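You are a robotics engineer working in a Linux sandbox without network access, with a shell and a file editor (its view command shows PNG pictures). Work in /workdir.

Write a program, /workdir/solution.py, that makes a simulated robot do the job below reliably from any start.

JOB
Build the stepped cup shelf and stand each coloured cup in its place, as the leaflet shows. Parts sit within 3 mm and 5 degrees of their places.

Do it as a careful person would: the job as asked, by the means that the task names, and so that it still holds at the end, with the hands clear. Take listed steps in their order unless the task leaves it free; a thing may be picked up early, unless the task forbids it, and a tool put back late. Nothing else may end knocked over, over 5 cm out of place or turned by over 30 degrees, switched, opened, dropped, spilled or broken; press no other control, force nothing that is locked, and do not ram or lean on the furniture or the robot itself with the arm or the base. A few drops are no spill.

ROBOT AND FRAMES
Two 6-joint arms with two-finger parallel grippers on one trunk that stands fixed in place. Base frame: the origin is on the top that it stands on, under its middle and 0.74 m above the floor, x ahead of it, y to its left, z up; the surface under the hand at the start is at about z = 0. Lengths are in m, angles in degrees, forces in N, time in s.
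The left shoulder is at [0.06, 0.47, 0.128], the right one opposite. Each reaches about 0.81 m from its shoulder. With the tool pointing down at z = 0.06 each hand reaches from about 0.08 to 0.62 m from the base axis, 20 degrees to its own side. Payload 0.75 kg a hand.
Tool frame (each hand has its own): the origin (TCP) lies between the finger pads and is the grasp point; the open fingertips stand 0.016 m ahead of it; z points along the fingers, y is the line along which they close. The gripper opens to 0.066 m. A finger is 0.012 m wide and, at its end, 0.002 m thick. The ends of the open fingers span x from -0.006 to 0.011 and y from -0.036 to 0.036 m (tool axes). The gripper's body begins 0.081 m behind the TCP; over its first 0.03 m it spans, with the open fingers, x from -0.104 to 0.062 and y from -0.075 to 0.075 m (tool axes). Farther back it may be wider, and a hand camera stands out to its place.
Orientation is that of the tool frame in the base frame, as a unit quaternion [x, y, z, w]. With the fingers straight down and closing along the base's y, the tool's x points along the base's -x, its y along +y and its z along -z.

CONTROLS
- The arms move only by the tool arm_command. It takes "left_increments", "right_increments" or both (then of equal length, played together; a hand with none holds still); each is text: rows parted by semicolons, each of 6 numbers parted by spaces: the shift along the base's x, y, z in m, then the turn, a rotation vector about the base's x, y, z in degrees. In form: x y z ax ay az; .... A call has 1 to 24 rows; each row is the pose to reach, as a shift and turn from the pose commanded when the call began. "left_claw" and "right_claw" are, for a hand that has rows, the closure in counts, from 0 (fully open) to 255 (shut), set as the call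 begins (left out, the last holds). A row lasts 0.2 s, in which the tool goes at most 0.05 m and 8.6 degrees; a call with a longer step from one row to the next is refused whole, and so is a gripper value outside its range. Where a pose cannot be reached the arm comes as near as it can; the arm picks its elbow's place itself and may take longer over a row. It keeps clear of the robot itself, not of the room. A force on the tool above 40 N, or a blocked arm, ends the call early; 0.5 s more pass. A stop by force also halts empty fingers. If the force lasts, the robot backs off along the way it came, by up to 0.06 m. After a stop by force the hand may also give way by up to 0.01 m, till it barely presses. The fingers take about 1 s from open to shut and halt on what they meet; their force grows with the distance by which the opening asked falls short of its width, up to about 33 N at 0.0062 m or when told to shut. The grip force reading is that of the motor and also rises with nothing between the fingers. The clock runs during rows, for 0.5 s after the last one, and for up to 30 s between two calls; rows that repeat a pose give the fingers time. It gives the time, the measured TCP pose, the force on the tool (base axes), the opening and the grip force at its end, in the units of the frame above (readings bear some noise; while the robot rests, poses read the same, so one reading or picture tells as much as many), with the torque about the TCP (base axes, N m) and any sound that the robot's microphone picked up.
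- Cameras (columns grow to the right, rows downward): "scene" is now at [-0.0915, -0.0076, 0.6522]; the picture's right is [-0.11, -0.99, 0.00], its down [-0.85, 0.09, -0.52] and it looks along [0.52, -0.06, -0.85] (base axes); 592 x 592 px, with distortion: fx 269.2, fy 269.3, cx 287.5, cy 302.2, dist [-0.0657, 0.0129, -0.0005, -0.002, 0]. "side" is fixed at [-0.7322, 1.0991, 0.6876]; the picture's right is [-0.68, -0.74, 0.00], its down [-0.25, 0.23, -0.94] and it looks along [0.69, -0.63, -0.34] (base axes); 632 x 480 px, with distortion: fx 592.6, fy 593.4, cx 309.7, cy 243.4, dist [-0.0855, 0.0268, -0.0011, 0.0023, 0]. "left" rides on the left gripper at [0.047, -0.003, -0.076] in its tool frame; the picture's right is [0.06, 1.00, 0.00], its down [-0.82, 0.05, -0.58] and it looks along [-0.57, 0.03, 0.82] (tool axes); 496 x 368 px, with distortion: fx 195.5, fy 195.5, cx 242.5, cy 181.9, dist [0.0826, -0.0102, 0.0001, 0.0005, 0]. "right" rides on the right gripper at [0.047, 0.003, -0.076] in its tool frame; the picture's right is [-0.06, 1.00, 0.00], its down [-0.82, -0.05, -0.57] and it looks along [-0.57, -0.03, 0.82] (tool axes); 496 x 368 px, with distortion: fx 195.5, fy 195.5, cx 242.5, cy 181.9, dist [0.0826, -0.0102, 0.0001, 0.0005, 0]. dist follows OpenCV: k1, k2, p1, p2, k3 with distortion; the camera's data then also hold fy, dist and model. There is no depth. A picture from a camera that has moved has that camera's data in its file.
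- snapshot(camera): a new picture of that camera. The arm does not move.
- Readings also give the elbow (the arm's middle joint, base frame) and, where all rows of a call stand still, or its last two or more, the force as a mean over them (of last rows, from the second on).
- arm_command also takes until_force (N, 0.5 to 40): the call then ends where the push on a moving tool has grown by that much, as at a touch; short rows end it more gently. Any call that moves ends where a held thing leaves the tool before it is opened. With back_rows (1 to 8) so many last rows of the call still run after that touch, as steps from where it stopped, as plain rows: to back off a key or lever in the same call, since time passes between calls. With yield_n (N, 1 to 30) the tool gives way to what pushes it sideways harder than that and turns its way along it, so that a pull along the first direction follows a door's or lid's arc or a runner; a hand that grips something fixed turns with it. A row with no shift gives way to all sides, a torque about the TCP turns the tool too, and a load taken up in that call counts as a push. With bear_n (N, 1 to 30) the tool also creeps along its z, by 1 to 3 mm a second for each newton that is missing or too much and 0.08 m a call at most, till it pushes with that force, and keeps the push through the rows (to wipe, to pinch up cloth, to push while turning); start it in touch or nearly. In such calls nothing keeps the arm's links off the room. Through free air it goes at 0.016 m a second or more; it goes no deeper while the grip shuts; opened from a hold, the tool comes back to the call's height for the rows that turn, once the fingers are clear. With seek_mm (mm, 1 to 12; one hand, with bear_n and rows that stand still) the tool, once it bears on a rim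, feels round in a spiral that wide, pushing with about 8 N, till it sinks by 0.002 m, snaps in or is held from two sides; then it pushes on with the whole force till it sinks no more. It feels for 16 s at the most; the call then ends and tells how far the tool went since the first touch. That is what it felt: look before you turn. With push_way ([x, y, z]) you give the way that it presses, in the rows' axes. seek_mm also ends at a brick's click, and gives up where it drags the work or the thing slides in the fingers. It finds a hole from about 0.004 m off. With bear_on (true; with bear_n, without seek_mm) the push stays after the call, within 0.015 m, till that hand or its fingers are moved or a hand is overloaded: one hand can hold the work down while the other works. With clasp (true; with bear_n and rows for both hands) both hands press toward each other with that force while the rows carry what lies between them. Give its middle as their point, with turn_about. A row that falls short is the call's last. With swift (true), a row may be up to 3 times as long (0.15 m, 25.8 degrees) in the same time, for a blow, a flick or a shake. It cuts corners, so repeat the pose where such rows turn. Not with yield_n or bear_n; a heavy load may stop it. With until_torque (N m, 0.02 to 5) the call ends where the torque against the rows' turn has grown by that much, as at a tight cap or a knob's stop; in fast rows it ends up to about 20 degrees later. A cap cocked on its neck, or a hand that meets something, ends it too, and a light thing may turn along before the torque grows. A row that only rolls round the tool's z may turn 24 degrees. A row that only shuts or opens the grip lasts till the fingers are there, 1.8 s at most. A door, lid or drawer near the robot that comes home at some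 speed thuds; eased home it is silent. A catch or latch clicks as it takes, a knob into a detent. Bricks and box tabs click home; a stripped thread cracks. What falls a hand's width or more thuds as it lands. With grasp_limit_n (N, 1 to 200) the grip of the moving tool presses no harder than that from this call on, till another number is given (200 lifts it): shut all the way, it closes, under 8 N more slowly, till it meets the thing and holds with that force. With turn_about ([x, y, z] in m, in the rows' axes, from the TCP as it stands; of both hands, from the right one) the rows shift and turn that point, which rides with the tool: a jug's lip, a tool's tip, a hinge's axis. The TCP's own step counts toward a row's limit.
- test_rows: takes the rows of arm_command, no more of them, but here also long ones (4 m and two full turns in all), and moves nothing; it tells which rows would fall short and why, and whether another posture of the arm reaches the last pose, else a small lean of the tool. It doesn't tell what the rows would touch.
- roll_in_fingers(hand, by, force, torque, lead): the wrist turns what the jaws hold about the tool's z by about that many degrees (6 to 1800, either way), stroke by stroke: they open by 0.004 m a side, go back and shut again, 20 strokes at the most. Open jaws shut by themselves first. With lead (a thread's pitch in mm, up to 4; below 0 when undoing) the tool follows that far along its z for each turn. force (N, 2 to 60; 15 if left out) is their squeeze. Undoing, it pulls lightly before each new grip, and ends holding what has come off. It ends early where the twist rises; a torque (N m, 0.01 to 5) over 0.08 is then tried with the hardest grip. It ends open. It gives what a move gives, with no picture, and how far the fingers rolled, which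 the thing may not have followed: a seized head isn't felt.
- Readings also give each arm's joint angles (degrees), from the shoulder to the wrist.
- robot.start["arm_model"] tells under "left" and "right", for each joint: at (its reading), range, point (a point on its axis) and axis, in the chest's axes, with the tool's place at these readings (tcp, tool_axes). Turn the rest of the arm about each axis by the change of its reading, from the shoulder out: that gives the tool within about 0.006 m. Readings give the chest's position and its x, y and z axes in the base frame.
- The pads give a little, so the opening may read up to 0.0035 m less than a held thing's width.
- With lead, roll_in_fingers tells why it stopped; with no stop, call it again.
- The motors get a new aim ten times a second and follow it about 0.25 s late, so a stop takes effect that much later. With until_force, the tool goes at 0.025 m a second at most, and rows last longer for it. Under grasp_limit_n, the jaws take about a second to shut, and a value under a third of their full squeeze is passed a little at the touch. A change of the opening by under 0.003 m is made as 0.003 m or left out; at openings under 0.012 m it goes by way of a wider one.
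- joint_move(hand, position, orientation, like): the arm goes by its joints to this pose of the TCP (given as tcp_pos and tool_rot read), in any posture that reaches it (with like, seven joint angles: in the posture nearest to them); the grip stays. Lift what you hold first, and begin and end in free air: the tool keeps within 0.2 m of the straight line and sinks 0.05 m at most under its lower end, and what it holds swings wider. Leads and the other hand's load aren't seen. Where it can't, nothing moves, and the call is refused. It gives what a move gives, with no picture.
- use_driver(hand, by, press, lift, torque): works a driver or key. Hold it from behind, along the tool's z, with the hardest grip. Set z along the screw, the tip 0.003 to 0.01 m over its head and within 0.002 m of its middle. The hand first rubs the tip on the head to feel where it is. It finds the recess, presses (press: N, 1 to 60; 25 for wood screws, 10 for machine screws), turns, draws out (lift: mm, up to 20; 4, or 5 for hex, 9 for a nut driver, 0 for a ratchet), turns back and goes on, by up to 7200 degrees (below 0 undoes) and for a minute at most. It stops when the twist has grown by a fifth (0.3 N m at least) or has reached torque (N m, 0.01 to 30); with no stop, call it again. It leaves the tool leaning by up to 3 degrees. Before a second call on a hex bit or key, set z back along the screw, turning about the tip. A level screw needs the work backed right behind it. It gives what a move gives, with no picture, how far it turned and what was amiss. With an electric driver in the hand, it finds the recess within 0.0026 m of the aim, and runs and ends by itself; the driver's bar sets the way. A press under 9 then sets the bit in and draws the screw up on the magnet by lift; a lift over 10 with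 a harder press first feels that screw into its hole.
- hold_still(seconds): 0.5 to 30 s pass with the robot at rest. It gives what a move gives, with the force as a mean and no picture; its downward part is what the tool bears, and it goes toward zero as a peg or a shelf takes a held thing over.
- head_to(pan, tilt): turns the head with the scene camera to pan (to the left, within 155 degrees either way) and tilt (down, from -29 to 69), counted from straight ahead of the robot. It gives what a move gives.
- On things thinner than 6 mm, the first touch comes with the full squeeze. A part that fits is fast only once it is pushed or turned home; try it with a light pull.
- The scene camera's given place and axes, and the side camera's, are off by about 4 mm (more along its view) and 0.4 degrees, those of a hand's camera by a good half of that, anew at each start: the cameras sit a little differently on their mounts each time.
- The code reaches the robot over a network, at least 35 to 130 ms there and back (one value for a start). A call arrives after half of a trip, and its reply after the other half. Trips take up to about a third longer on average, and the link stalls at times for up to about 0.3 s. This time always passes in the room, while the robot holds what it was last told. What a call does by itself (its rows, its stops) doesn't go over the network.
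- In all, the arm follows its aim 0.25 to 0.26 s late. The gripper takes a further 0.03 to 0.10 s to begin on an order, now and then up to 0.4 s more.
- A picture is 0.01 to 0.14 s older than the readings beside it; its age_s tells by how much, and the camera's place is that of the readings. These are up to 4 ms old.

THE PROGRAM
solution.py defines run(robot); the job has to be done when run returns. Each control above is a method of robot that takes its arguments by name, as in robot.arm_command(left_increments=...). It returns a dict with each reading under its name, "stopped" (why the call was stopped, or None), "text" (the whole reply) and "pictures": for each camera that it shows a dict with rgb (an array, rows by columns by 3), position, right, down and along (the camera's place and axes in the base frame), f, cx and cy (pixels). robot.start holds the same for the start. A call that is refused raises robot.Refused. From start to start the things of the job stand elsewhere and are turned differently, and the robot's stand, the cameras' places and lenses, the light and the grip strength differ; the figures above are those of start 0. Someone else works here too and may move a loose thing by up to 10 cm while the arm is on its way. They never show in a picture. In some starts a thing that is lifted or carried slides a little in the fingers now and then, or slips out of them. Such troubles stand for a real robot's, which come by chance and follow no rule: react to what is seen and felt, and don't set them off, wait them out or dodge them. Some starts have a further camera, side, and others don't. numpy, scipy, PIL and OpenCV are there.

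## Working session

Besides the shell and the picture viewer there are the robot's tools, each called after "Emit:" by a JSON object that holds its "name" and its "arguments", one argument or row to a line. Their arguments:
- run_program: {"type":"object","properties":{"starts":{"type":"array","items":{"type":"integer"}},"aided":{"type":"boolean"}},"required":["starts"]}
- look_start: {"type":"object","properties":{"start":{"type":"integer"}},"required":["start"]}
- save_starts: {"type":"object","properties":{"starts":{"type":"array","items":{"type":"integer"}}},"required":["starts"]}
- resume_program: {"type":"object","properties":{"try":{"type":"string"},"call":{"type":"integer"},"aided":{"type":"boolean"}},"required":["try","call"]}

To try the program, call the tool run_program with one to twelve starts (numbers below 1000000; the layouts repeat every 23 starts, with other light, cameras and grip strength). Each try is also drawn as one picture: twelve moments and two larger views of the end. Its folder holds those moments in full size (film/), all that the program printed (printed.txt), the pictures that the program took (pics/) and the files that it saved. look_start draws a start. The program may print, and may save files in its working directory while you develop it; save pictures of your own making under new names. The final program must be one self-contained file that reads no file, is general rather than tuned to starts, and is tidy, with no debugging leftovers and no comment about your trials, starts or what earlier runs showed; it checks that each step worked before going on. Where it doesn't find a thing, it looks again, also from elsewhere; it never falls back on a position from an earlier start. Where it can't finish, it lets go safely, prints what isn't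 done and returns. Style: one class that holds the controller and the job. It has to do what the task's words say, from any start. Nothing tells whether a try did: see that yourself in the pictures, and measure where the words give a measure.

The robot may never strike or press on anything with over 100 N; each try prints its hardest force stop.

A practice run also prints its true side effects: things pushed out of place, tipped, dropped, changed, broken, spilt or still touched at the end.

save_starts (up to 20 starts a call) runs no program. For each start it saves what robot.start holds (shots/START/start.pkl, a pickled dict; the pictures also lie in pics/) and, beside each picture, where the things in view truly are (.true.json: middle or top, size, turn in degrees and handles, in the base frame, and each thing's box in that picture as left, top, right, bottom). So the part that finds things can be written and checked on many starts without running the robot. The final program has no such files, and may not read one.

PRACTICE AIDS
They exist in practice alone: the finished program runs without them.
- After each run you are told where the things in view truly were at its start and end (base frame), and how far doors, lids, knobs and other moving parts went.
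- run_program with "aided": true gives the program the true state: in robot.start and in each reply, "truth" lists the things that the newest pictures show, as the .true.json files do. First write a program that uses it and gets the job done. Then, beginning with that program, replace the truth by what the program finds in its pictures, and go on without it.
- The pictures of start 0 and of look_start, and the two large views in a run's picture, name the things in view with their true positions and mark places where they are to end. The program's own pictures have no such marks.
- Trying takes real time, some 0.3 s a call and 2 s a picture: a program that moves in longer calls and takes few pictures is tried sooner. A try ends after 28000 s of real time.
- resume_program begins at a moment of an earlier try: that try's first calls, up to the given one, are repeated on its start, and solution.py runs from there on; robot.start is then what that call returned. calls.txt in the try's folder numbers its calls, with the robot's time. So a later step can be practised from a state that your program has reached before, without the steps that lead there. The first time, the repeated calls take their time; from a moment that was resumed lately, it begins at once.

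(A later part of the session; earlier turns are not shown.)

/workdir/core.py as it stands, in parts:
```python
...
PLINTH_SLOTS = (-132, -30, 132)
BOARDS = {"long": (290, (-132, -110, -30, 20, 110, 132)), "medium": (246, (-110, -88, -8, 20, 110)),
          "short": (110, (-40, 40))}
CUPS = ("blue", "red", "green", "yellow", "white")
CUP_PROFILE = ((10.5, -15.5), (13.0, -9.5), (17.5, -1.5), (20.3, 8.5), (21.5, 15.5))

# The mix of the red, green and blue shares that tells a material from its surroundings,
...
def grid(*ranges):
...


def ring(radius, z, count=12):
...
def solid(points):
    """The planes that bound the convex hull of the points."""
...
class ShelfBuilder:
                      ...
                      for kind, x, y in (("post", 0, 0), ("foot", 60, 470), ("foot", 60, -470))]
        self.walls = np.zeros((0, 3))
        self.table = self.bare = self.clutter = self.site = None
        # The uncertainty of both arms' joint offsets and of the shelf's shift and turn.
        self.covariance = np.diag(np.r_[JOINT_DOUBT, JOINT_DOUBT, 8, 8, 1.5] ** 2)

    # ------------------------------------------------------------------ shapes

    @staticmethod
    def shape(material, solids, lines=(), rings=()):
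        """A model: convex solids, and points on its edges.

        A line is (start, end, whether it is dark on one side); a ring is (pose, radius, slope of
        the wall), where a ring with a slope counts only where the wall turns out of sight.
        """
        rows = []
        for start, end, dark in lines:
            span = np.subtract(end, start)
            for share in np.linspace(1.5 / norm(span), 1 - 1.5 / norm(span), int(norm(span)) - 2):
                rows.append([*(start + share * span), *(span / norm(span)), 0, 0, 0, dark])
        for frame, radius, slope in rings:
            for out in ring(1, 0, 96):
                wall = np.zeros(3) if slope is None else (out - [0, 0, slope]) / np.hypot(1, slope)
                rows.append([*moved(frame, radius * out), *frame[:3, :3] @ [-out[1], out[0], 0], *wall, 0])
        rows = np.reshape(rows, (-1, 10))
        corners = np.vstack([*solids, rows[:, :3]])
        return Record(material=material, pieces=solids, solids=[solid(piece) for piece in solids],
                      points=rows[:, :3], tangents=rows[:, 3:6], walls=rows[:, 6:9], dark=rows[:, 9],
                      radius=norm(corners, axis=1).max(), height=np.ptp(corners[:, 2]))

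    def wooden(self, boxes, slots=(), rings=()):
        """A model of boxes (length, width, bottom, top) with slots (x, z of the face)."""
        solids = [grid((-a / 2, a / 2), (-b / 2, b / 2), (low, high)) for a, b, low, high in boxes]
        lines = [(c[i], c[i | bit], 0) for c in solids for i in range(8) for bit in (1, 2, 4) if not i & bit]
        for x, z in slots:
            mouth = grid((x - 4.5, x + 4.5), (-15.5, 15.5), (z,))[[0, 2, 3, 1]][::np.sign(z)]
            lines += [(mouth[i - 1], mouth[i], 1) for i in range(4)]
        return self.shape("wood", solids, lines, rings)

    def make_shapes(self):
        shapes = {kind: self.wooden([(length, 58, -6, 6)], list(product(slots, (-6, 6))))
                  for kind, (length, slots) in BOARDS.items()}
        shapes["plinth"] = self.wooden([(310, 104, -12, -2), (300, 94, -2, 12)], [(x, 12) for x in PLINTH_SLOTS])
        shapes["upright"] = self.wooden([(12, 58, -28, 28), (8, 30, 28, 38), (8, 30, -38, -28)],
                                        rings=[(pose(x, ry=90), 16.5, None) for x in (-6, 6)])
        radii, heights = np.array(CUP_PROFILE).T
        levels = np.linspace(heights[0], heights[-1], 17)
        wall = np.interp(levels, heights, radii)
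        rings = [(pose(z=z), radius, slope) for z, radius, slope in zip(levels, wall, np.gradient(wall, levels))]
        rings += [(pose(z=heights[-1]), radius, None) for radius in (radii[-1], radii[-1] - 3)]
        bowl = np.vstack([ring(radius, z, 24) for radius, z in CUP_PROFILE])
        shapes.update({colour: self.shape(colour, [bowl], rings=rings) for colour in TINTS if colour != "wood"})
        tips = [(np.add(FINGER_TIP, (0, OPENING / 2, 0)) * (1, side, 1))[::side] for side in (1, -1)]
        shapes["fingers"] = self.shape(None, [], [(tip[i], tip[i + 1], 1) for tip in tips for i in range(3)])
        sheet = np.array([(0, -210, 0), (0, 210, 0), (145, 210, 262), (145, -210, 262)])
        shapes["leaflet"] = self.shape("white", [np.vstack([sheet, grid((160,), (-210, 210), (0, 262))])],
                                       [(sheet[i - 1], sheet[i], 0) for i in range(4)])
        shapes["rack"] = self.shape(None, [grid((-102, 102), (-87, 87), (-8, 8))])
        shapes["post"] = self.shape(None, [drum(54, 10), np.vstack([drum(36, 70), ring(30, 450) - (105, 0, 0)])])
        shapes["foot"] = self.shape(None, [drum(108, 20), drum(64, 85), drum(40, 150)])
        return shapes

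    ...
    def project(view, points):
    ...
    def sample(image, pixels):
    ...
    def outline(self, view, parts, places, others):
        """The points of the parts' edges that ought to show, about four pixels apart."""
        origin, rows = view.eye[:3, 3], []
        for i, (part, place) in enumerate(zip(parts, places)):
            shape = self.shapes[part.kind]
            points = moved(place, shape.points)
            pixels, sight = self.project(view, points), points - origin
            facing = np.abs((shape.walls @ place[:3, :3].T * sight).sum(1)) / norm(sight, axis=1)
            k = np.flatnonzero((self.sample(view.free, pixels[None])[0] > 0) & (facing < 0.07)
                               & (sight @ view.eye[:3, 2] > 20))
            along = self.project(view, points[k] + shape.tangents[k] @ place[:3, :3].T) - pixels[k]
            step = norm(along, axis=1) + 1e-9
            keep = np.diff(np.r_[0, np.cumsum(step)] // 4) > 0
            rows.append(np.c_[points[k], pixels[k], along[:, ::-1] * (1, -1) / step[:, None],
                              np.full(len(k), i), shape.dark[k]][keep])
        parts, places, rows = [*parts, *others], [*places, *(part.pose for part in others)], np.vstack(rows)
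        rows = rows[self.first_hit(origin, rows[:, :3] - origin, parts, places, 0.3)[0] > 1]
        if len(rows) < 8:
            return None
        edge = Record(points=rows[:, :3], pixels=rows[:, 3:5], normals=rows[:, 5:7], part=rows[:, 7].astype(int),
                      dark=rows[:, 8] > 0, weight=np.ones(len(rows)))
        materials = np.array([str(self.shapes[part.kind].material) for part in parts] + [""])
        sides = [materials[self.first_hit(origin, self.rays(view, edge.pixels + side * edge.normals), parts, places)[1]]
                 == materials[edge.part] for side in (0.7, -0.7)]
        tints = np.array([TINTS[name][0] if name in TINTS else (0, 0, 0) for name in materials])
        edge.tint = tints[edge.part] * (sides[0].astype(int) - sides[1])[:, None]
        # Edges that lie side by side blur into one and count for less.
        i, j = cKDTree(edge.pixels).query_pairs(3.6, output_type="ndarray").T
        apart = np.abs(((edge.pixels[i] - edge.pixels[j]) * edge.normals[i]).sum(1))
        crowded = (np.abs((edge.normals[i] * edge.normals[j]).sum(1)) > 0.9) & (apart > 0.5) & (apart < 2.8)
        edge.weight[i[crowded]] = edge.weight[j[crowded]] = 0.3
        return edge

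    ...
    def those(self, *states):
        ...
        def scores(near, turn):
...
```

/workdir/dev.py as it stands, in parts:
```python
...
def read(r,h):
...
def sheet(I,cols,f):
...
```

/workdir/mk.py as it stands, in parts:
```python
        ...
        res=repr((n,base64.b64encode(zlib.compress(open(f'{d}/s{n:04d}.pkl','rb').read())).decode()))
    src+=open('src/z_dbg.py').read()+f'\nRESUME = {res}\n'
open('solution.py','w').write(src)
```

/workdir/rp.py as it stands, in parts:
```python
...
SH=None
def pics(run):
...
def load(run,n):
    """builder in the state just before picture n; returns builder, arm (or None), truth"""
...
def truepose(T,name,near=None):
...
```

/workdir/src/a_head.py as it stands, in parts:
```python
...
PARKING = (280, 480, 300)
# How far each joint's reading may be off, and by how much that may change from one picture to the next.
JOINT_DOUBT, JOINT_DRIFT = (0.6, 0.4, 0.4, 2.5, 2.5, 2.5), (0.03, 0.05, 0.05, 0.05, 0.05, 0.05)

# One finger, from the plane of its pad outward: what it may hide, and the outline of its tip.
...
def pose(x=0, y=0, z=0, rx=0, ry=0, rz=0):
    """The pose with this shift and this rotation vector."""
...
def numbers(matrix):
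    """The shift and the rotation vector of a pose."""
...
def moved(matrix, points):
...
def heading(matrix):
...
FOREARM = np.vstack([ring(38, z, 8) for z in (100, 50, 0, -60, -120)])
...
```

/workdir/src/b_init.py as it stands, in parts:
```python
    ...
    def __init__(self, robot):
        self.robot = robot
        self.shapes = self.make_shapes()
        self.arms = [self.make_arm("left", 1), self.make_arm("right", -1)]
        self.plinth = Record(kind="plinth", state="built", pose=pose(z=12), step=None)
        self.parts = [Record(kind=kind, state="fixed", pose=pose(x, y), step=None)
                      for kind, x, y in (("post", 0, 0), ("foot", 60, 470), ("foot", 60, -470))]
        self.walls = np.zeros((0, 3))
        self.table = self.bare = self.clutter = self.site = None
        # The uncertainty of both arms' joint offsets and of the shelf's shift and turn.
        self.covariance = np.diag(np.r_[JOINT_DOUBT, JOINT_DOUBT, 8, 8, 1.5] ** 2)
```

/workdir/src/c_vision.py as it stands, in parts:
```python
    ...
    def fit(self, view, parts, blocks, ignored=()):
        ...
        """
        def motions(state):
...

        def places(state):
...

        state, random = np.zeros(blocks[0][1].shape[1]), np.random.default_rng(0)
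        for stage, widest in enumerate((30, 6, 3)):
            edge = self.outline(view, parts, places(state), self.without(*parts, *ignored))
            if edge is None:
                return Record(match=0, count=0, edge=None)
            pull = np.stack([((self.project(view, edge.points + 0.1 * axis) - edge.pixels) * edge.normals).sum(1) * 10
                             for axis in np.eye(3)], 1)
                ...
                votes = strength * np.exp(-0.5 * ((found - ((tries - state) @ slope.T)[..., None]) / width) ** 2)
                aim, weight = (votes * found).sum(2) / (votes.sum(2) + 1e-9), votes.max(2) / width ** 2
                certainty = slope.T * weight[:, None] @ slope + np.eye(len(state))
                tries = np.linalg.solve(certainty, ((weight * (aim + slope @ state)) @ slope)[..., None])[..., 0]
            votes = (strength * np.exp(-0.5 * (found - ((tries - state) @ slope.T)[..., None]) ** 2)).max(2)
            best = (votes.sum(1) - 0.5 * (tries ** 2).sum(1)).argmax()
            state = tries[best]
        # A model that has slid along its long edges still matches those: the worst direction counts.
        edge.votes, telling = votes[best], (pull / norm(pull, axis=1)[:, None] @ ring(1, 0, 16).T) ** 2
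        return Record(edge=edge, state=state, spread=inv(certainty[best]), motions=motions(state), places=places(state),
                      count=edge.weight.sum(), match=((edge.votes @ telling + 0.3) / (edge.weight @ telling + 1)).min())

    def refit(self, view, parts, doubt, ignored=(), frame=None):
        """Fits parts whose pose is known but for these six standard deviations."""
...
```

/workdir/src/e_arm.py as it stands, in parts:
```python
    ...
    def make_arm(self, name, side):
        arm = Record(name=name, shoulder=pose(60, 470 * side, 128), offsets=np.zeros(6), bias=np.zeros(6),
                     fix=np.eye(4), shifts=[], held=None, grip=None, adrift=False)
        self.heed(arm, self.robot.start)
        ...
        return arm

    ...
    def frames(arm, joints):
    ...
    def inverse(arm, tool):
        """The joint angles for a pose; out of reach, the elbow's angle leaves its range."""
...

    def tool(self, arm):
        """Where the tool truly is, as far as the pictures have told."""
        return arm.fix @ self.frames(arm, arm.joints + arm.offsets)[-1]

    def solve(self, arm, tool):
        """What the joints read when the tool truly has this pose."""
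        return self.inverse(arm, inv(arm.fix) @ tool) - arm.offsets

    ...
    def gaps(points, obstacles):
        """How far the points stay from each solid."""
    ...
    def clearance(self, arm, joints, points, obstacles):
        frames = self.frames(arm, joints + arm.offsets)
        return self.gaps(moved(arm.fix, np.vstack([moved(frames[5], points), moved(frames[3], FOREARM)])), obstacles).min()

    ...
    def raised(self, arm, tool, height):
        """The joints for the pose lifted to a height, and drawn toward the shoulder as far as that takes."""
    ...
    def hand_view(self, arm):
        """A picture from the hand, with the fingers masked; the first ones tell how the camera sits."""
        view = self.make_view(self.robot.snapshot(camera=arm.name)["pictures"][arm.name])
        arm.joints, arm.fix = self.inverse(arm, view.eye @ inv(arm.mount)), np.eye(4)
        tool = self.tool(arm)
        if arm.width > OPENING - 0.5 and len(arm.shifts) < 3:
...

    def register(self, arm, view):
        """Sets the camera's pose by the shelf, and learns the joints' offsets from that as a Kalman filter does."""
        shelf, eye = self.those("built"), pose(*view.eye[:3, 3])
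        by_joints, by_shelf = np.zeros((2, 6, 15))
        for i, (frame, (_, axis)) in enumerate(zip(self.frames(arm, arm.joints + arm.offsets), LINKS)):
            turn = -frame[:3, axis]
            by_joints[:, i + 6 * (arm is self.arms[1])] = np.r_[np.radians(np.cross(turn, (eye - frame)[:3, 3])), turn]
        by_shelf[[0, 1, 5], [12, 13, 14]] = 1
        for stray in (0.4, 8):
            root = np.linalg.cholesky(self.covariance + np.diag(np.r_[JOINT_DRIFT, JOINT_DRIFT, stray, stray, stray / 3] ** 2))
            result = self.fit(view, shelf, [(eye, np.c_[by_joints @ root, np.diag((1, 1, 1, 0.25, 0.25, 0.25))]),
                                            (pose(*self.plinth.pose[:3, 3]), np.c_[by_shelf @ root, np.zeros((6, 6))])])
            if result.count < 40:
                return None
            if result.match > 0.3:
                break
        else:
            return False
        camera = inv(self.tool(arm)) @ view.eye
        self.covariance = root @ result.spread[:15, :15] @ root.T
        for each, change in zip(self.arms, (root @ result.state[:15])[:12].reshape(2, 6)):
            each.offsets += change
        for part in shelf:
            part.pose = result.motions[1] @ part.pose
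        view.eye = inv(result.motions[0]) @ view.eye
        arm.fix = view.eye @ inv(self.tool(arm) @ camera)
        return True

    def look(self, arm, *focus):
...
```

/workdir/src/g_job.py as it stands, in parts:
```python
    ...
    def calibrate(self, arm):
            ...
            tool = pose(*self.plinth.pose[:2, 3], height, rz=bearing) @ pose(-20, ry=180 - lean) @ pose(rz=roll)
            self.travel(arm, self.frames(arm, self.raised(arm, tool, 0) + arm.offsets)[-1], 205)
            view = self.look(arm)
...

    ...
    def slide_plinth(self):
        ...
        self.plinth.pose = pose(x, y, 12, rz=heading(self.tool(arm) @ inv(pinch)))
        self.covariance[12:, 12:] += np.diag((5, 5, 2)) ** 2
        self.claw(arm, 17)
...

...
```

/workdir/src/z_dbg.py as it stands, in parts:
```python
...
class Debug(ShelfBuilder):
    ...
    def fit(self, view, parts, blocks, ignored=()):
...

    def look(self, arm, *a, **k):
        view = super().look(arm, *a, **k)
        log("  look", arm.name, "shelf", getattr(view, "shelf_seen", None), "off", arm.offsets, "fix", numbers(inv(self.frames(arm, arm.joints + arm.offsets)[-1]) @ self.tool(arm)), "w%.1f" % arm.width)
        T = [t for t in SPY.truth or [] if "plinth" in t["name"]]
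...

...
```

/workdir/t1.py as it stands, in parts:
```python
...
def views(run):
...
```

View /workdir/v/a.jpg

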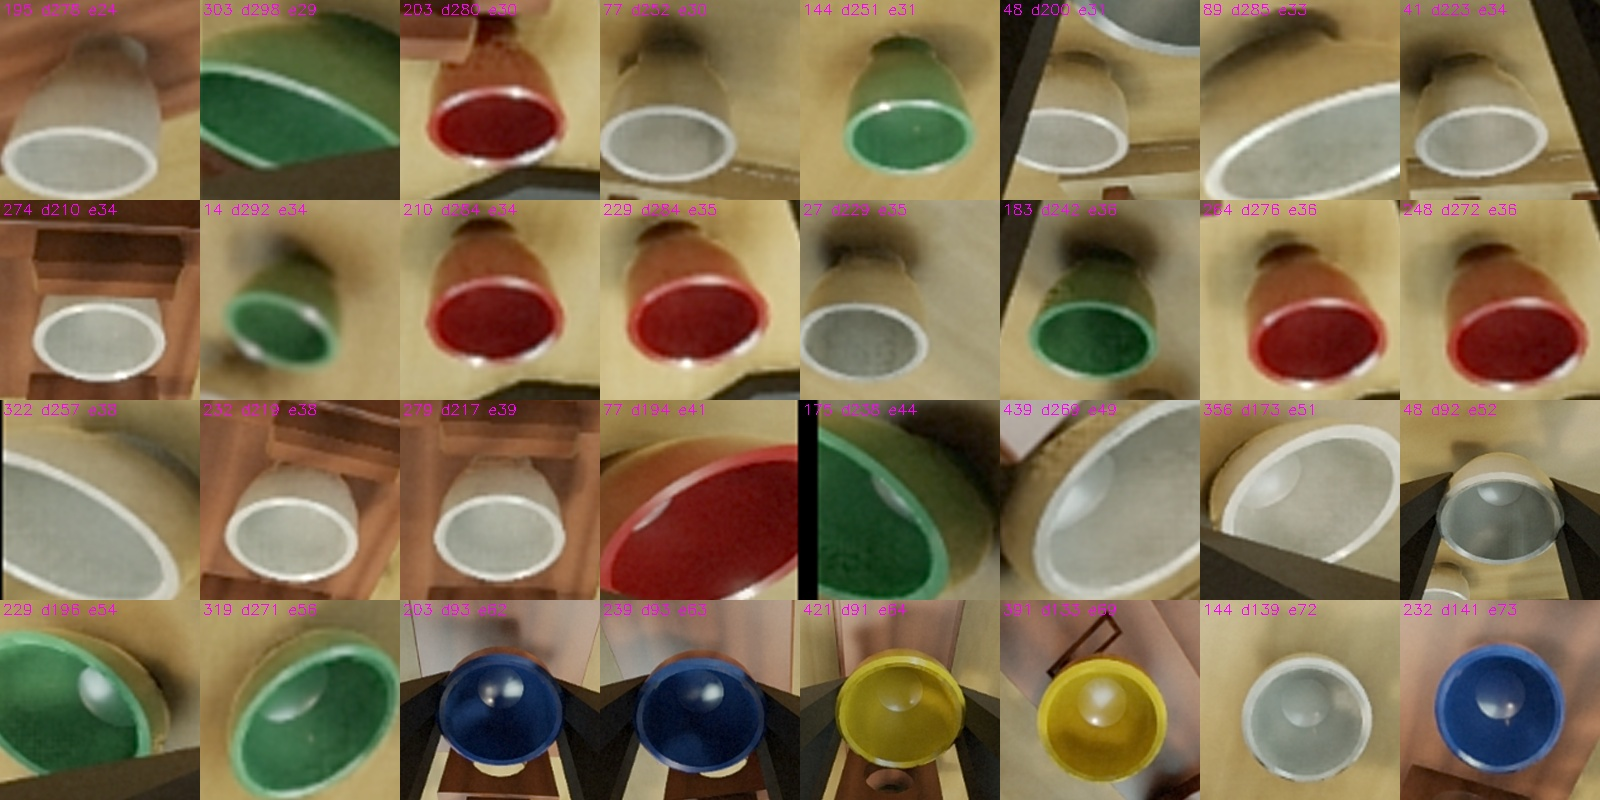

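```bash
cd /workdir && python3 - <<'E'
import re
def sub(f,a,b,c=1):
    s=open('src/'+f).read(); assert a in s,(f,a); open('src/'+f,'w').write(s.replace(a,b) if c==0 else s.replace(a,b,c))
sub('a_head.py','''# How far each joint's reading may be off, and by how much that may change from one picture to the next.
JOINT_DOUBT, JOINT_DRIFT = (0.6, 0.4, 0.4, 2.5, 2.5, 2.5), (0.03, 0.05, 0.05, 0.05, 0.05, 0.05)
''','''# How far the joints' readings and the hand's seat on the wrist may be off,
# and by how much that may change from one picture to the next.
ARM_DOUBT = (0.7, 0.6, 0.6, 2.5, 2.5, 2.5, 0.6, 0.6, 0.8, 0.25, 0.25, 0.1)
ARM_DRIFT = (0.015, 0.025, 0.025, 0.025, 0.025, 0.03, 0.15, 0.15, 0.15, 0.02, 0.02, 0.02)
''')
sub('b_init.py','''both arms' joint offsets''','''both arms' offsets''')
sub('b_init.py','JOINT_DOUBT, JOINT_DOUBT','ARM_DOUBT, ARM_DOUBT')
sub('e_arm.py','''offsets=np.zeros(6), bias=np.zeros(6),
                     fix=np.eye(4), shifts''','''offsets=np.zeros(12), bias=np.zeros(6),
                     shifts''')
sub('e_arm.py','''    def tool(self, arm):
        """Where the tool truly is, as far as the pictures have told."""
        return arm.fix @ self.frames(arm, arm.joints + arm.offsets)[-1]
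''','''    def tool(self, arm, offsets=None):
        """Where the tool truly is, as far as the pictures have told."""
        offsets = arm.offsets if offsets is None else offsets
        return self.frames(arm, arm.joints + offsets[:6])[-1] @ pose(*offsets[6:])
''')
sub('e_arm.py','self.inverse(arm, inv(arm.fix) @ tool) - arm.offsets','self.inverse(arm, tool @ pose(*-arm.offsets[6:])) - arm.offsets[:6]')
sub('e_arm.py','''        frames = self.frames(arm, joints + arm.offsets)
        return self.gaps(moved(arm.fix, np.vstack([moved(frames[5], points), moved(frames[3], FOREARM)])), obstacles).min()''','''        frames = self.frames(arm, joints + arm.offsets[:6])
        return self.gaps(np.vstack([moved(frames[5], points), moved(frames[3], FOREARM)]), obstacles).min()''')
sub('e_arm.py','''        arm.joints, arm.fix = self.inverse(arm, view.eye @ inv(arm.mount)), np.eye(4)
''','''        arm.joints = self.inverse(arm, view.eye @ inv(arm.mount))
''')
s=open('src/e_arm.py').read()
i,j=s.index('    def register('),s.index('    def look(')
s=s[:i]+'''    def register(self, arm, view):
        """Sets the camera's pose by the shelf, and learns the arm's offsets from that as a Kalman filter does."""
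        shelf, tool, own = self.those("built"), self.tool(arm), np.arange(12) + 12 * (arm is self.arms[1])
        by_arm, by_shelf = np.zeros((2, 6, 27))
        by_arm[:, own] = np.transpose([numbers(inv(self.tool(arm, arm.offsets + change)) @ tool) for change in np.eye(12)])
        by_shelf[[0, 1, 5], [24, 25, 26]] = 1
        fits = []
        for stray, rarity in ((0.1, 0), (5, 10)):
            drift = np.r_[np.zeros(24), stray, stray, stray / 3]
            drift[own] = ARM_DRIFT
            root = np.linalg.cholesky(self.covariance + np.diag(drift ** 2))
            result = self.fit(view, shelf, [(tool, by_arm @ root), (pose(*self.plinth.pose[:3, 3]), by_shelf @ root)])
            if result.count < 40:
                return None
            fits.append((result.score - rarity, root, result))
        _, root, result = max(fits, key=lambda entry: entry[0])
        if result.match < 0.25:
            return False
        camera = inv(tool) @ view.eye
        self.covariance = root @ result.spread @ root.T
        for each, change in zip(self.arms, (root @ result.state)[:24].reshape(2, 12)):
            each.offsets += change
        for part in shelf:
            part.pose = result.motions[1] @ part.pose
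        view.eye = self.tool(arm) @ camera
        return True

'''+s[j:]
open('src/e_arm.py','w').write(s)
sub('g_job.py','self.raised(arm, tool, 0) + arm.offsets)','self.raised(arm, tool, 0) + arm.offsets[:6])')
sub('g_job.py','self.covariance[12:, 12:]','self.covariance[24:, 24:]')
sub('c_vision.py','''                aim, weight = (votes * found).sum(2) / (votes.sum(2) + 1e-9), votes.max(2) / width ** 2
''','''                aim, weight = (votes * found).sum(2) / (votes.sum(2) + 1e-9), trust * votes.max(2) / width ** 2
''')
sub('c_vision.py','''        for stage, widest in enumerate((30, 6, 3)):
''','''        # The points of one edge err alike, so in the end each is trusted only a little.
        for stage, (widest, trust) in enumerate(((30, 1), (6, 0.4), (3, 0.15))):
''')
sub('c_vision.py','''            best = (votes.sum(1) - 0.5 * (tries ** 2).sum(1)).argmax()
            state = tries[best]
''','''            scores = votes.sum(1) - 0.5 * (tries ** 2).sum(1)
            best = scores.argmax()
            state = tries[best]
''')
sub('c_vision.py','count=edge.weight.sum(), match','score=scores[best], count=edge.weight.sum(),\n                      match')
sub('c_vision.py','Record(match=0, count=0, edge=None)','Record(match=0, score=0, count=0, edge=None)')
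sub('z_dbg.py',''', "fix", numbers(inv(self.frames(arm, arm.joints + arm.offsets)[-1]) @ self.tool(arm))''','')
E
cat > t16.py <<'E'
# replay the pictures of run 013 through the new filter; keeps the registered views
from rp import *
import copy
run='013'; off=None; out=[]
for n in pics(run):
    B,arm,T=load(run,n)
    if arm is None or n<86: continue
    if off is None: off=[np.r_[a.offsets,np.zeros(6)] for a in B.arms]; cov=np.diag(np.r_[ARM_DOUBT,ARM_DOUBT,8,8,1.5]**2); P=pose(*B.plinth.pose[:2,3],12,rz=heading(B.plinth.pose))
    M=P@inv(B.plinth.pose)
    for p in B.those('built'): p.pose=M@p.pose
    for a,o in zip(B.arms,off): a.offsets=o
    B.covariance=cov; v=B.hand_view(arm); t0=B.tool(arm)
    if arm.held: arm.held.pose=t0@arm.grip
    ok=norm((B.plinth.pose-v.eye)[:2,3])<380 and B.register(arm,v)
    cov=B.covariance; P=B.plinth.pose; off=[a.offsets for a in B.arms]; TP=pose(185,33,12,rz=-88)
    s=f'{n} {arm.name[0]} {ok} {numbers(inv(t0)@B.tool(arm))[:3]} P{numbers(inv(P)@TP)[[0,1,5]]}'
    if arm.held:
        tool=B.tool(arm); arm.held.pose=tool@arm.grip
        r=B.refit(v,[arm.held],(4,.8,4,1.2,5,1.2),frame=tool@pose(z=8)); arm.held.pose=r.places[0]
        t=truepose(T,'',r.places[0][:3,3]); s+=f' {arm.held.kind} {(inv(TP)@t)[:3,3]-(inv(P)@r.places[0])[:3,3]}'
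    if arm.held and len(sys.argv)>1: print(s)
    B.robot=None; B.shapes=None; out.append((n,B,arm,v,ok,T))
pickle.dump(out,open('v/views.pkl','wb')); print(*off,sep='\n')
E
export OMP_NUM_THREADS=1 OPENBLAS_NUM_THREADS=1; python3 t16.py 1 | sed -E 's/ +/ /g'
```

```text
97 l True [0.82 0.44 0.07] P[ 0.79 -3.77 1.15] upright [ 1.47 -0.07 0.47]
113 l True [ 0.17 0.23 -0.68] P[ 2.05 -2.55 -0.24] upright [ 0.65 -0.14 -0.83]
134 l True [-0.11 -0.05 1.09] P[ 0.84 -2.49 -0.25] upright [-0.32 -0.05 0.31]
151 l True [ 0.15 0.07 -0.08] P[ 0.25 -2.39 -0.26] white [-49.63 1.24 -65.52]
183 l True [ 0.09 -0.14 0.19] P[ 0.61 -4.29 -0.6 ] white [-49.75 0.08 -61.27]
203 l True [-0.05 0.04 -0.01] P[ 0.81 -4.99 -1.12] blue [ 1.67 -0.57 1.5 ]
220 l True [ 0.24 -0.31 -0.14] P[ 1.1 -4.24 -0.79] blue [ 0.82 -1.47 -0.01]
239 l True [ 0.22 -0.16 0.03] P[ 1.14 -4.22 -0.74] blue [ 1.19 -1.9 0.81]
256 l True [-0.07 -0.17 -0.12] P[ 1.07 -4.22 -0.74] blue [ 0.34 -1.12 0.69]
274 l True [-0.05 0.13 -0. ] P[ 1.12 -4.25 -0.73] blue [ 0.06 -1.49 0.26]
292 r True [-0.58 1.35 1.11] P[ 0.86 -3.69 -0.68] long [ 0.77 -0.82 1.36]
310 l True [ 0.06 -0.05 0. ] P[ 0.89 -3.77 -0.68] upright [ 0.08 -1.33 -0.31]
330 l True [ 0.03 0.03 -0.22] P[ 0.88 -3.81 -0.69] upright [-0.49 -0.23 0.38]
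347 l True [-0.02 -0.02 -0.12] P[ 0.87 -3.85 -0.7 ] upright [ 0.46 0.12 -0.04]
363 l True [ 0.27 -0.27 -0.24] P[ 0.39 -3.77 -0.73] green [ 0.91 0.8 -0.03]
384 l True [0.41 0.57 0.15] P[ 0.41 -4.02 -0.77] yellow [-2.01 1.57 -4.07]
403 l True [ 0.14 -0.07 0.07] P[ 0.4 -3.94 -0.8 ] yellow [-2.37 1.6 -4.33]
421 l True [-0.07 0.13 -0.15] P[ 0.31 -3.81 -0.83] yellow [ 4.39 -0.66 -4.14]
439 l True [-0.11 0.06 -0.1 ] P[ 0.39 -3.78 -0.86] yellow [ 1.88 -0.5 -0.61]
456 r True [ 0.25 -0.55 0.22] P[ 0.48 -3.97 -0.88] medium [ 0.34 0.34 -0.27]
464 r True [0.34 0.03 0.07] P[ 0.53 -3.9 -0.87] medium [-0.13 -0.36 -0.05]
470 r True [-0.25 -0.39 -0.25] P[ 0.57 -4.1 -0.9 ] medium [ 0.45 -0.34 -0.25]
479 r True [-0.21 -0.23 -0.24] P[ 0.6 -4.16 -0.9 ] medium [ 0.02 -0.82 -0.76]
487 r True [0.05 0.02 0.02] P[ 0.6 -4.17 -0.9 ] medium [ 0.11 -0.98 -0.96]
[-0.52 0.47 -0.3 2.48 -0.6 -0.72 0.97 0.11 0.12 -0.03 0.19 -0.03]
[-0.37 -0.38 -0.02 1.46 -1.31 1.35 0.49 -0.02 0. -0.03 -0.09 -0. ]
```

```bash
cd /workdir && cat > t17.py <<'E'
from rp import *
V=pickle.load(open('v/views.pkl','rb')); I=[]; U=[]
for n,B,arm,v,ok,T in V:
    B.shapes=SH=SH or B.make_shapes()
    if not ok: continue
    for p in B.parts:
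        d=p.pose[:3,3]-v.eye[:3,3]
        if p.kind in CUPS and norm(d)<150 and n in (144,156,203,210,279,372,384,391,439,444):
            if p.state=='held': c=p.pose[:3,3]+(0,0,15.5); t=truepose(T,'cup',c); c=moved(B.plinth.pose@inv(pose(185,33,12,rz=-88)),t[:3,3]+(0,0,15.5))
            else:
                c=B.refit(v,[p],(4,4,3,.1,.1,0)).places[0][:3,3]+(0,0,15.5); z=min((31,55,123),key=lambda z:abs(z-c[2])); c=v.eye[:3,3]+(c-v.eye[:3,3])*(z-v.eye[2,3])/(c[2]-v.eye[2,3])
            u=B.project(v,c[None])[0]
            if not(50<u[0]<450 and 30<u[1]<340): continue
            e=(v.eye[:3,3]-c)*(1,1,0); e/=norm(e); f=np.cross((0,0,1),e)
            g=np.arange(-200,200)/7.; G=c+g[:,None,None]*-e+g[None,:,None]*f
            im=cv2.remap((255*(B.picture['rgb']/255.)**.6).astype(np.uint8),B.project(v,G.reshape(-1,3)).reshape(400,400,2).astype(np.float32),None,cv2.INTER_CUBIC)[:,:,::-1].copy()
            for r in (19,22):
                for a in ring(r*7,0,16): cv2.circle(im,(int(200+a[0]),int(200+a[1])),1,(255,0,255),-1)
            cv2.putText(im,f'{n} d{norm(d):.0f} e{np.degrees(np.arcsin((v.eye[2,3]-c[2])/norm(v.eye[:3,3]-c))):.0f}',(2,14),0,.5,(255,0,255),1); I.append(im)
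sheet(I[:12],4,'v/a.jpg')
E
python3 t17.py
```

```text
Traceback (most recent call last):
  File "/workdir/t17.py", line 11, in <module>
    c=B.refit(v,[p],(4,4,3,.1,.1,0)).places[0][:3,3]+(0,0,15.5); z=min((31,55,123),key=lambda z:abs(z-c[2])); c=v.eye[:3,3]+(c-v.eye[:3,3])*(z-v.eye[2,3])/(c[2]-v.eye[2,3])
      ^^^^^^^^^^^^^^^^^^^^^^^^^^^^^^^^^^^^^
AttributeError: 'types.SimpleNamespace' object has no attribute 'places'
```

View /workdir/v/a.jpg

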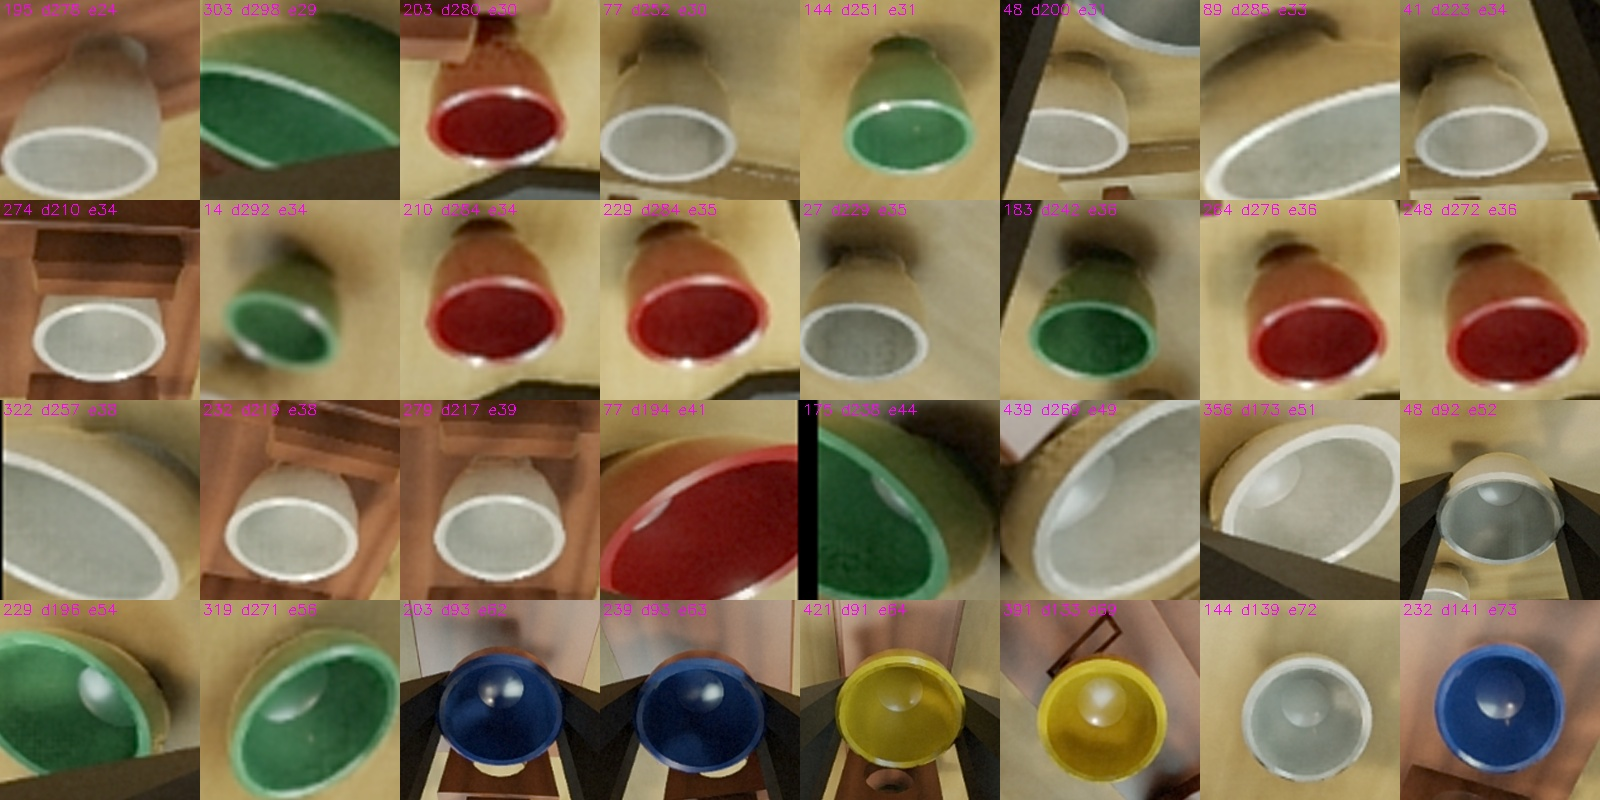

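```bash
cd /workdir && sed -i 's/^            else:$/            elif B.refit(v,[p],(4,4,3,.1,.1,0)).count<40: continue\n            else:/' t17.py && rm v/a.jpg && python3 t17.py
```

```text
(no output)
```

View /workdir/v/a.jpg

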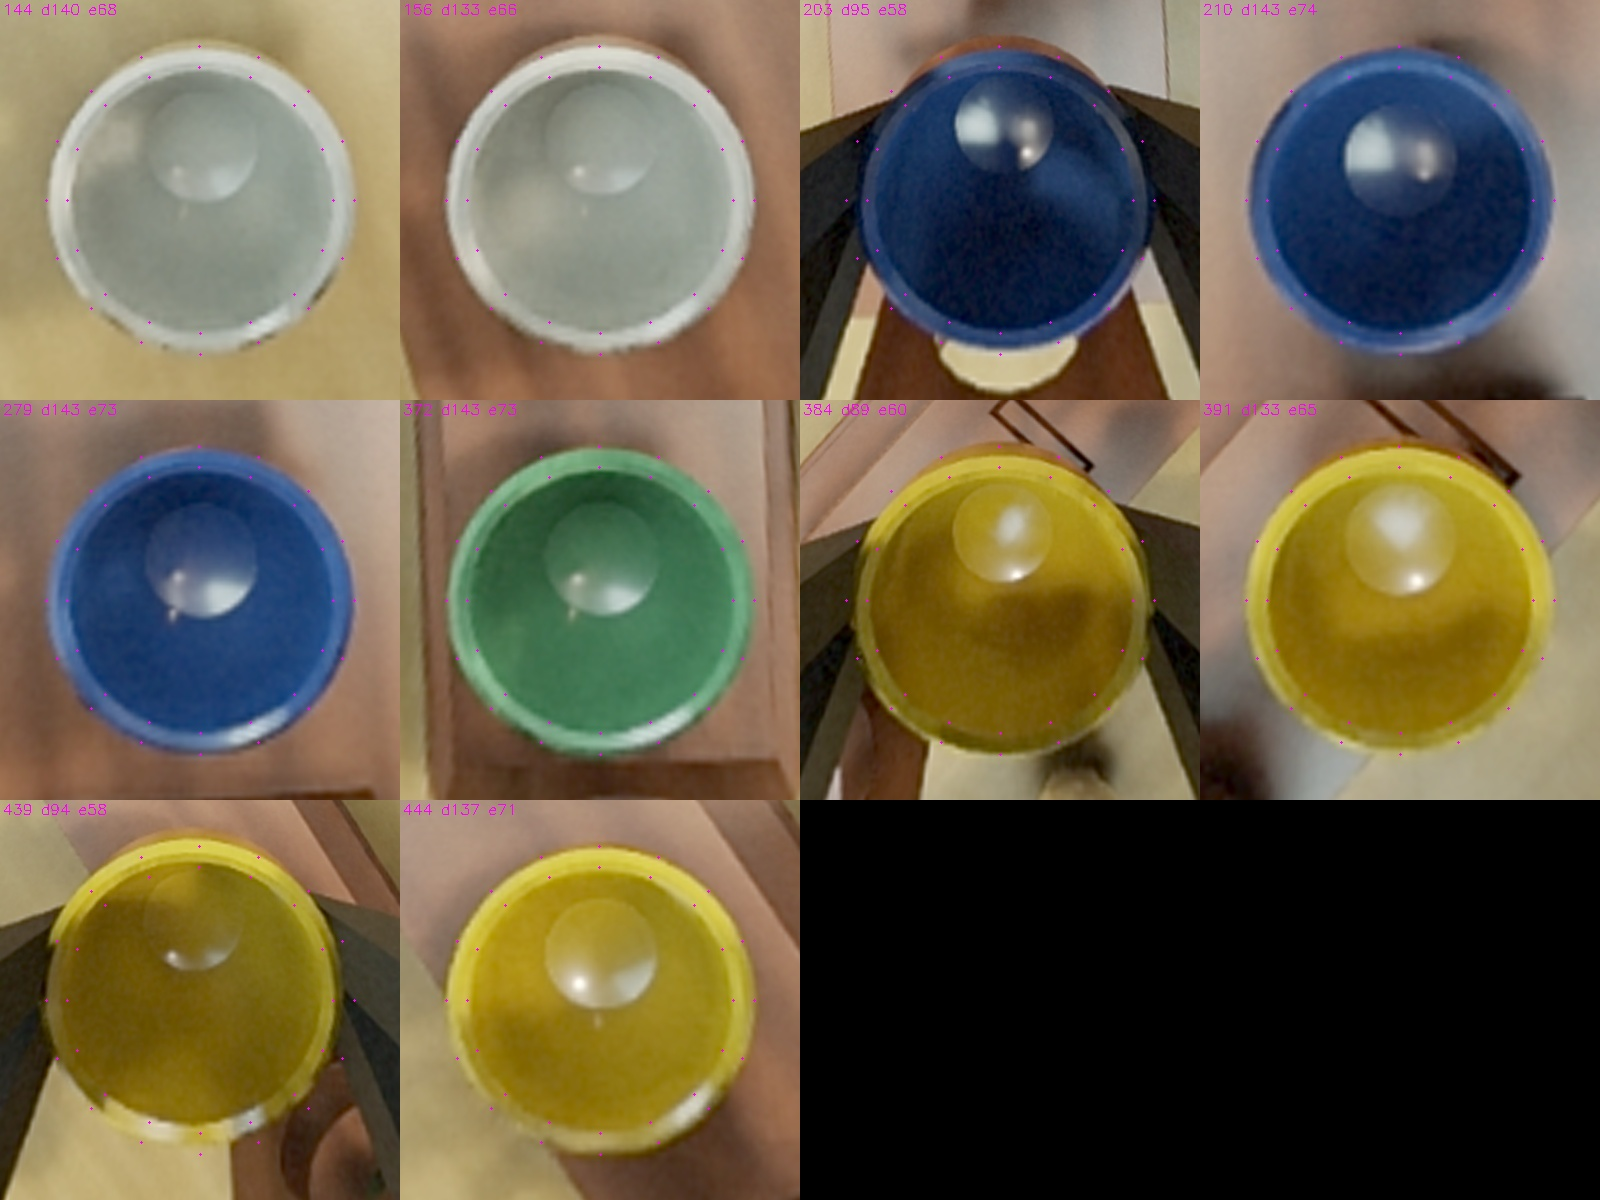

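```bash
cd /workdir && cat > ed.py <<'E'
def sub(f,a,b,c=1):
    s=open('/workdir/src/'+f).read(); assert a in s,(f,a); open('/workdir/src/'+f,'w').write(s.replace(a,b) if c==0 else s.replace(a,b,c))
def swap(f,start,end,new):
    s=open('/workdir/src/'+f).read(); i=s.index(start); j=len(s) if end is None else s.index(end,i+1); open('/workdir/src/'+f,'w').write(s[:i]+new+s[j:])
E
python3 - <<'E'
from ed import *
swap('c_vision.py','    @staticmethod\n    def shape(','        tips = ','''    @staticmethod
    def shape(material, solids, lines=(), rings=()):
        """A model: convex solids, and points on its edges.

        A line is (start, end, what lies to its left); a ring is (pose, radius, what lies inside, slope
        of the wall), where a ring with a slope counts only where the wall turns out of sight.
        """
        rows = []
        for start, end, mark in lines:
            span = np.subtract(end, start)
            for share in np.linspace(1.5 / norm(span), 1 - 1.5 / norm(span), int(norm(span)) - 2):
                rows.append([*(start + share * span), *(span / norm(span)), 0, 0, 0, mark])
        for frame, radius, mark, slope in rings:
            for out in ring(1, 0, 96):
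                wall = np.zeros(3) if slope is None else (out - [0, 0, slope]) / np.hypot(1, slope)
                rows.append([*moved(frame, radius * out), *frame[:3, :3] @ [-out[1], out[0], 0], *wall, mark])
        rows = np.reshape(rows, (-1, 10))
        corners = np.vstack([*solids, rows[:, :3]])
        return Record(material=material, pieces=solids, solids=[solid(piece) for piece in solids],
                      points=rows[:, :3], tangents=rows[:, 3:6], walls=rows[:, 6:9], marks=rows[:, 9],
                      radius=norm(corners, axis=1).max(), height=np.ptp(corners[:, 2]))

    def wooden(self, boxes, slots=(), rings=()):
        """A model of boxes (length, width, bottom, top) with slots (x, z of the face)."""
        solids = [grid((-a / 2, a / 2), (-b / 2, b / 2), (low, high)) for a, b, low, high in boxes]
        lines = [(c[i], c[i | bit], PLAIN) for c in solids for i in range(8) for bit in (1, 2, 4) if not i & bit]
        for x, z in slots:
            mouth = grid((x - 4.5, x + 4.5), (-15.5, 15.5), (z,))[[0, 2, 3, 1]][::np.sign(z)]
            lines += [(mouth[i - 1], mouth[i], DARK) for i in range(4)]
        return self.shape("wood", solids, lines, rings)

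    def make_shapes(self):
        shapes = {kind: self.wooden([(length, 58, -6, 6)], list(product(slots, (-6, 6))))
                  for kind, (length, slots) in BOARDS.items()}
        shapes["plinth"] = self.wooden([(310, 104, -12, -2), (300, 94, -2, 12)], [(x, 12) for x in PLINTH_SLOTS])
        shapes["upright"] = self.wooden([(12, 58, -28, 28), (8, 30, 28, 38), (8, 30, -38, -28)],
                                        rings=[(pose(x, ry=90), 16.5, PLAIN, None) for x in (-6, 6)])
        radii, heights = np.array(CUP_PROFILE).T
        levels = np.linspace(heights[0], heights[-1], 17)
        wall = np.interp(levels, heights, radii)
        rings = [(pose(z=z), radius, PLAIN, slope) for z, radius, slope in zip(levels, wall, np.gradient(wall, levels))]
        rings += [(pose(z=heights[-1]), radii[-1], COLOURED, None), (pose(z=heights[-1]), radii[-1] - RIM, DARK, None)]
        bowl = np.vstack([ring(radius, z, 24) for radius, z in CUP_PROFILE])
        shapes.update({colour: self.shape(colour, [bowl], rings=rings) for colour in CUPS})
''')
sub('c_vision.py','tip[i + 1], 1)','tip[i + 1], DARK)')
sub('c_vision.py','sheet[i], 0)','sheet[i], PLAIN)')
sub('c_vision.py','''            facing = np.abs((shape.walls @ place[:3, :3].T * sight).sum(1)) / norm(sight, axis=1)
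            k = np.flatnonzero((self.sample(view.free, pixels[None])[0] > 0) & (facing < 0.07)
                               & (sight @ view.eye[:3, 2] > 20))
''','''            # A glazed wall that faces downward mirrors the table and shows no edge.
            walls = shape.walls @ place[:3, :3].T
            shown = (np.abs((walls * sight).sum(1)) < 0.07 * norm(sight, axis=1)) & (walls[:, 2] > -0.1)
            k = np.flatnonzero(shown & (self.sample(view.free, pixels[None])[0] > 0) & (sight @ view.eye[:3, 2] > 20))
''')
sub('c_vision.py','shape.dark[k]','shape.marks[k]')
sub('c_vision.py','dark=rows[:, 8] > 0,','dark=rows[:, 8] == DARK,')
sub('c_vision.py','''        edge.tint = tints[edge.part] * (sides[0].astype(int) - sides[1])[:, None]''','''        edge.tint = tints[edge.part] * np.where(rows[:, 8] == COLOURED, 1, sides[0].astype(int) - sides[1])[:, None]''')
sub('a_head.py','''(20.3, 8.5), (21.5, 15.5))
''','''(20.3, 8.5), (21.8, 14.7))
RIM = 3
PLAIN, DARK, COLOURED = range(3)
''')
E
cat > t18.py <<'E'
from rp import *
import core
V=pickle.load(open('v/views.pkl','rb')); TP=pose(185,33,12,rz=-88)
def ev(r,rim,z,show=0):
    core.CUP_PROFILE=core.CUP_PROFILE[:-1]+((r,z),); core.RIM=rim; SH=V[0][1].make_shapes(); S=[];E=[];H=[]
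    for n,B,arm,v,ok,T in V:
        B.shapes=SH
        if not ok: continue
        for p in B.parts:
            d=p.pose[:3,3]-v.eye[:3,3]
            if p.kind in CUPS and norm(d)<200:
                z0=min((15.3,39.3,107.3),key=lambda z:abs(z-p.pose[2,3])); held=p.state=='held'
                old=p.pose; p.pose=pose(*p.pose[:2,3],p.pose[2,3] if held else z0)
                f=B.refit(v,[p],(4,4,4,.7,.7,0)); p.pose=old
                if f.count<40 or f.match<.3: continue
                t=truepose(T,'cup',f.places[0][:3,3]); e=(inv(TP)@t)[:3,3]-(inv(B.plinth.pose)@f.places[0])[:3,3]
                if held:
                    if norm(e)<20: H.append(e+(0,0,0)); show and print(n,p.kind,'%.2f'%f.match,e)
                else: E.append(z0-f.places[0][2,3]); S.append(f.match)
    print(r,rim,z,'match %.3f dz %.2f+-%.2f n%d'%(np.mean(S),np.mean(E),np.std(E),len(E)),'held',np.mean(H,0),np.std(H,0))
for a in eval(sys.argv[1]): ev(*a)
E
export OMP_NUM_THREADS=1 OPENBLAS_NUM_THREADS=1; python3 t18.py "[(21.8,3,14.7,1),(21.8,3.3,14.7),(21.8,2.7,14.7),(21.6,3,14.7),(21.6,3,15.3),(21.9,3.2,14.2)]"
```

```text
203 blue 0.64 [ 0.6  -0.53  0.06]
220 blue 0.71 [ 0.36 -1.3  -0.92]
239 blue 0.77 [ 0.49 -1.69 -0.41]
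256 blue 0.71 [-0.49 -0.91 -0.55]
274 blue 0.68 [ 0.52 -1.54 -0.59]
363 green 0.61 [ 1.66  0.69 -1.22]
384 yellow 0.43 [ 0.73 -0.82 -0.73]
403 yellow 0.58 [ 0.14  0.4  -1.89]
421 yellow 0.54 [ 0.87 -0.9  -0.65]
439 yellow 0.58 [ 1.62 -0.6  -0.69]
21.8 3 14.7 match 0.681 dz -0.81+-0.59 n39 held [ 0.65 -0.72 -0.76] [0.61 0.73 0.49]
21.8 3.3 14.7 match 0.675 dz -1.41+-0.53 n39 held [ 0.6  -0.64 -1.26] [0.84 0.75 0.53]
21.8 2.7 14.7 match 0.643 dz -0.21+-0.81 n39 held [ 0.88 -0.8  -0.36] [0.6  0.71 0.64]
21.6 3 14.7 match 0.681 dz -1.72+-0.51 n39 held [ 0.59 -0.62 -1.4 ] [0.91 0.74 0.47]
21.6 3 15.3 match 0.682 dz -1.22+-0.52 n39 held [ 0.77 -0.61 -1.02] [1.18 0.74 0.73]
21.9 3.2 14.2 match 0.683 dz -1.17+-0.56 n39 held [ 0.66 -0.72 -1.27] [0.61 0.74 0.51]
```

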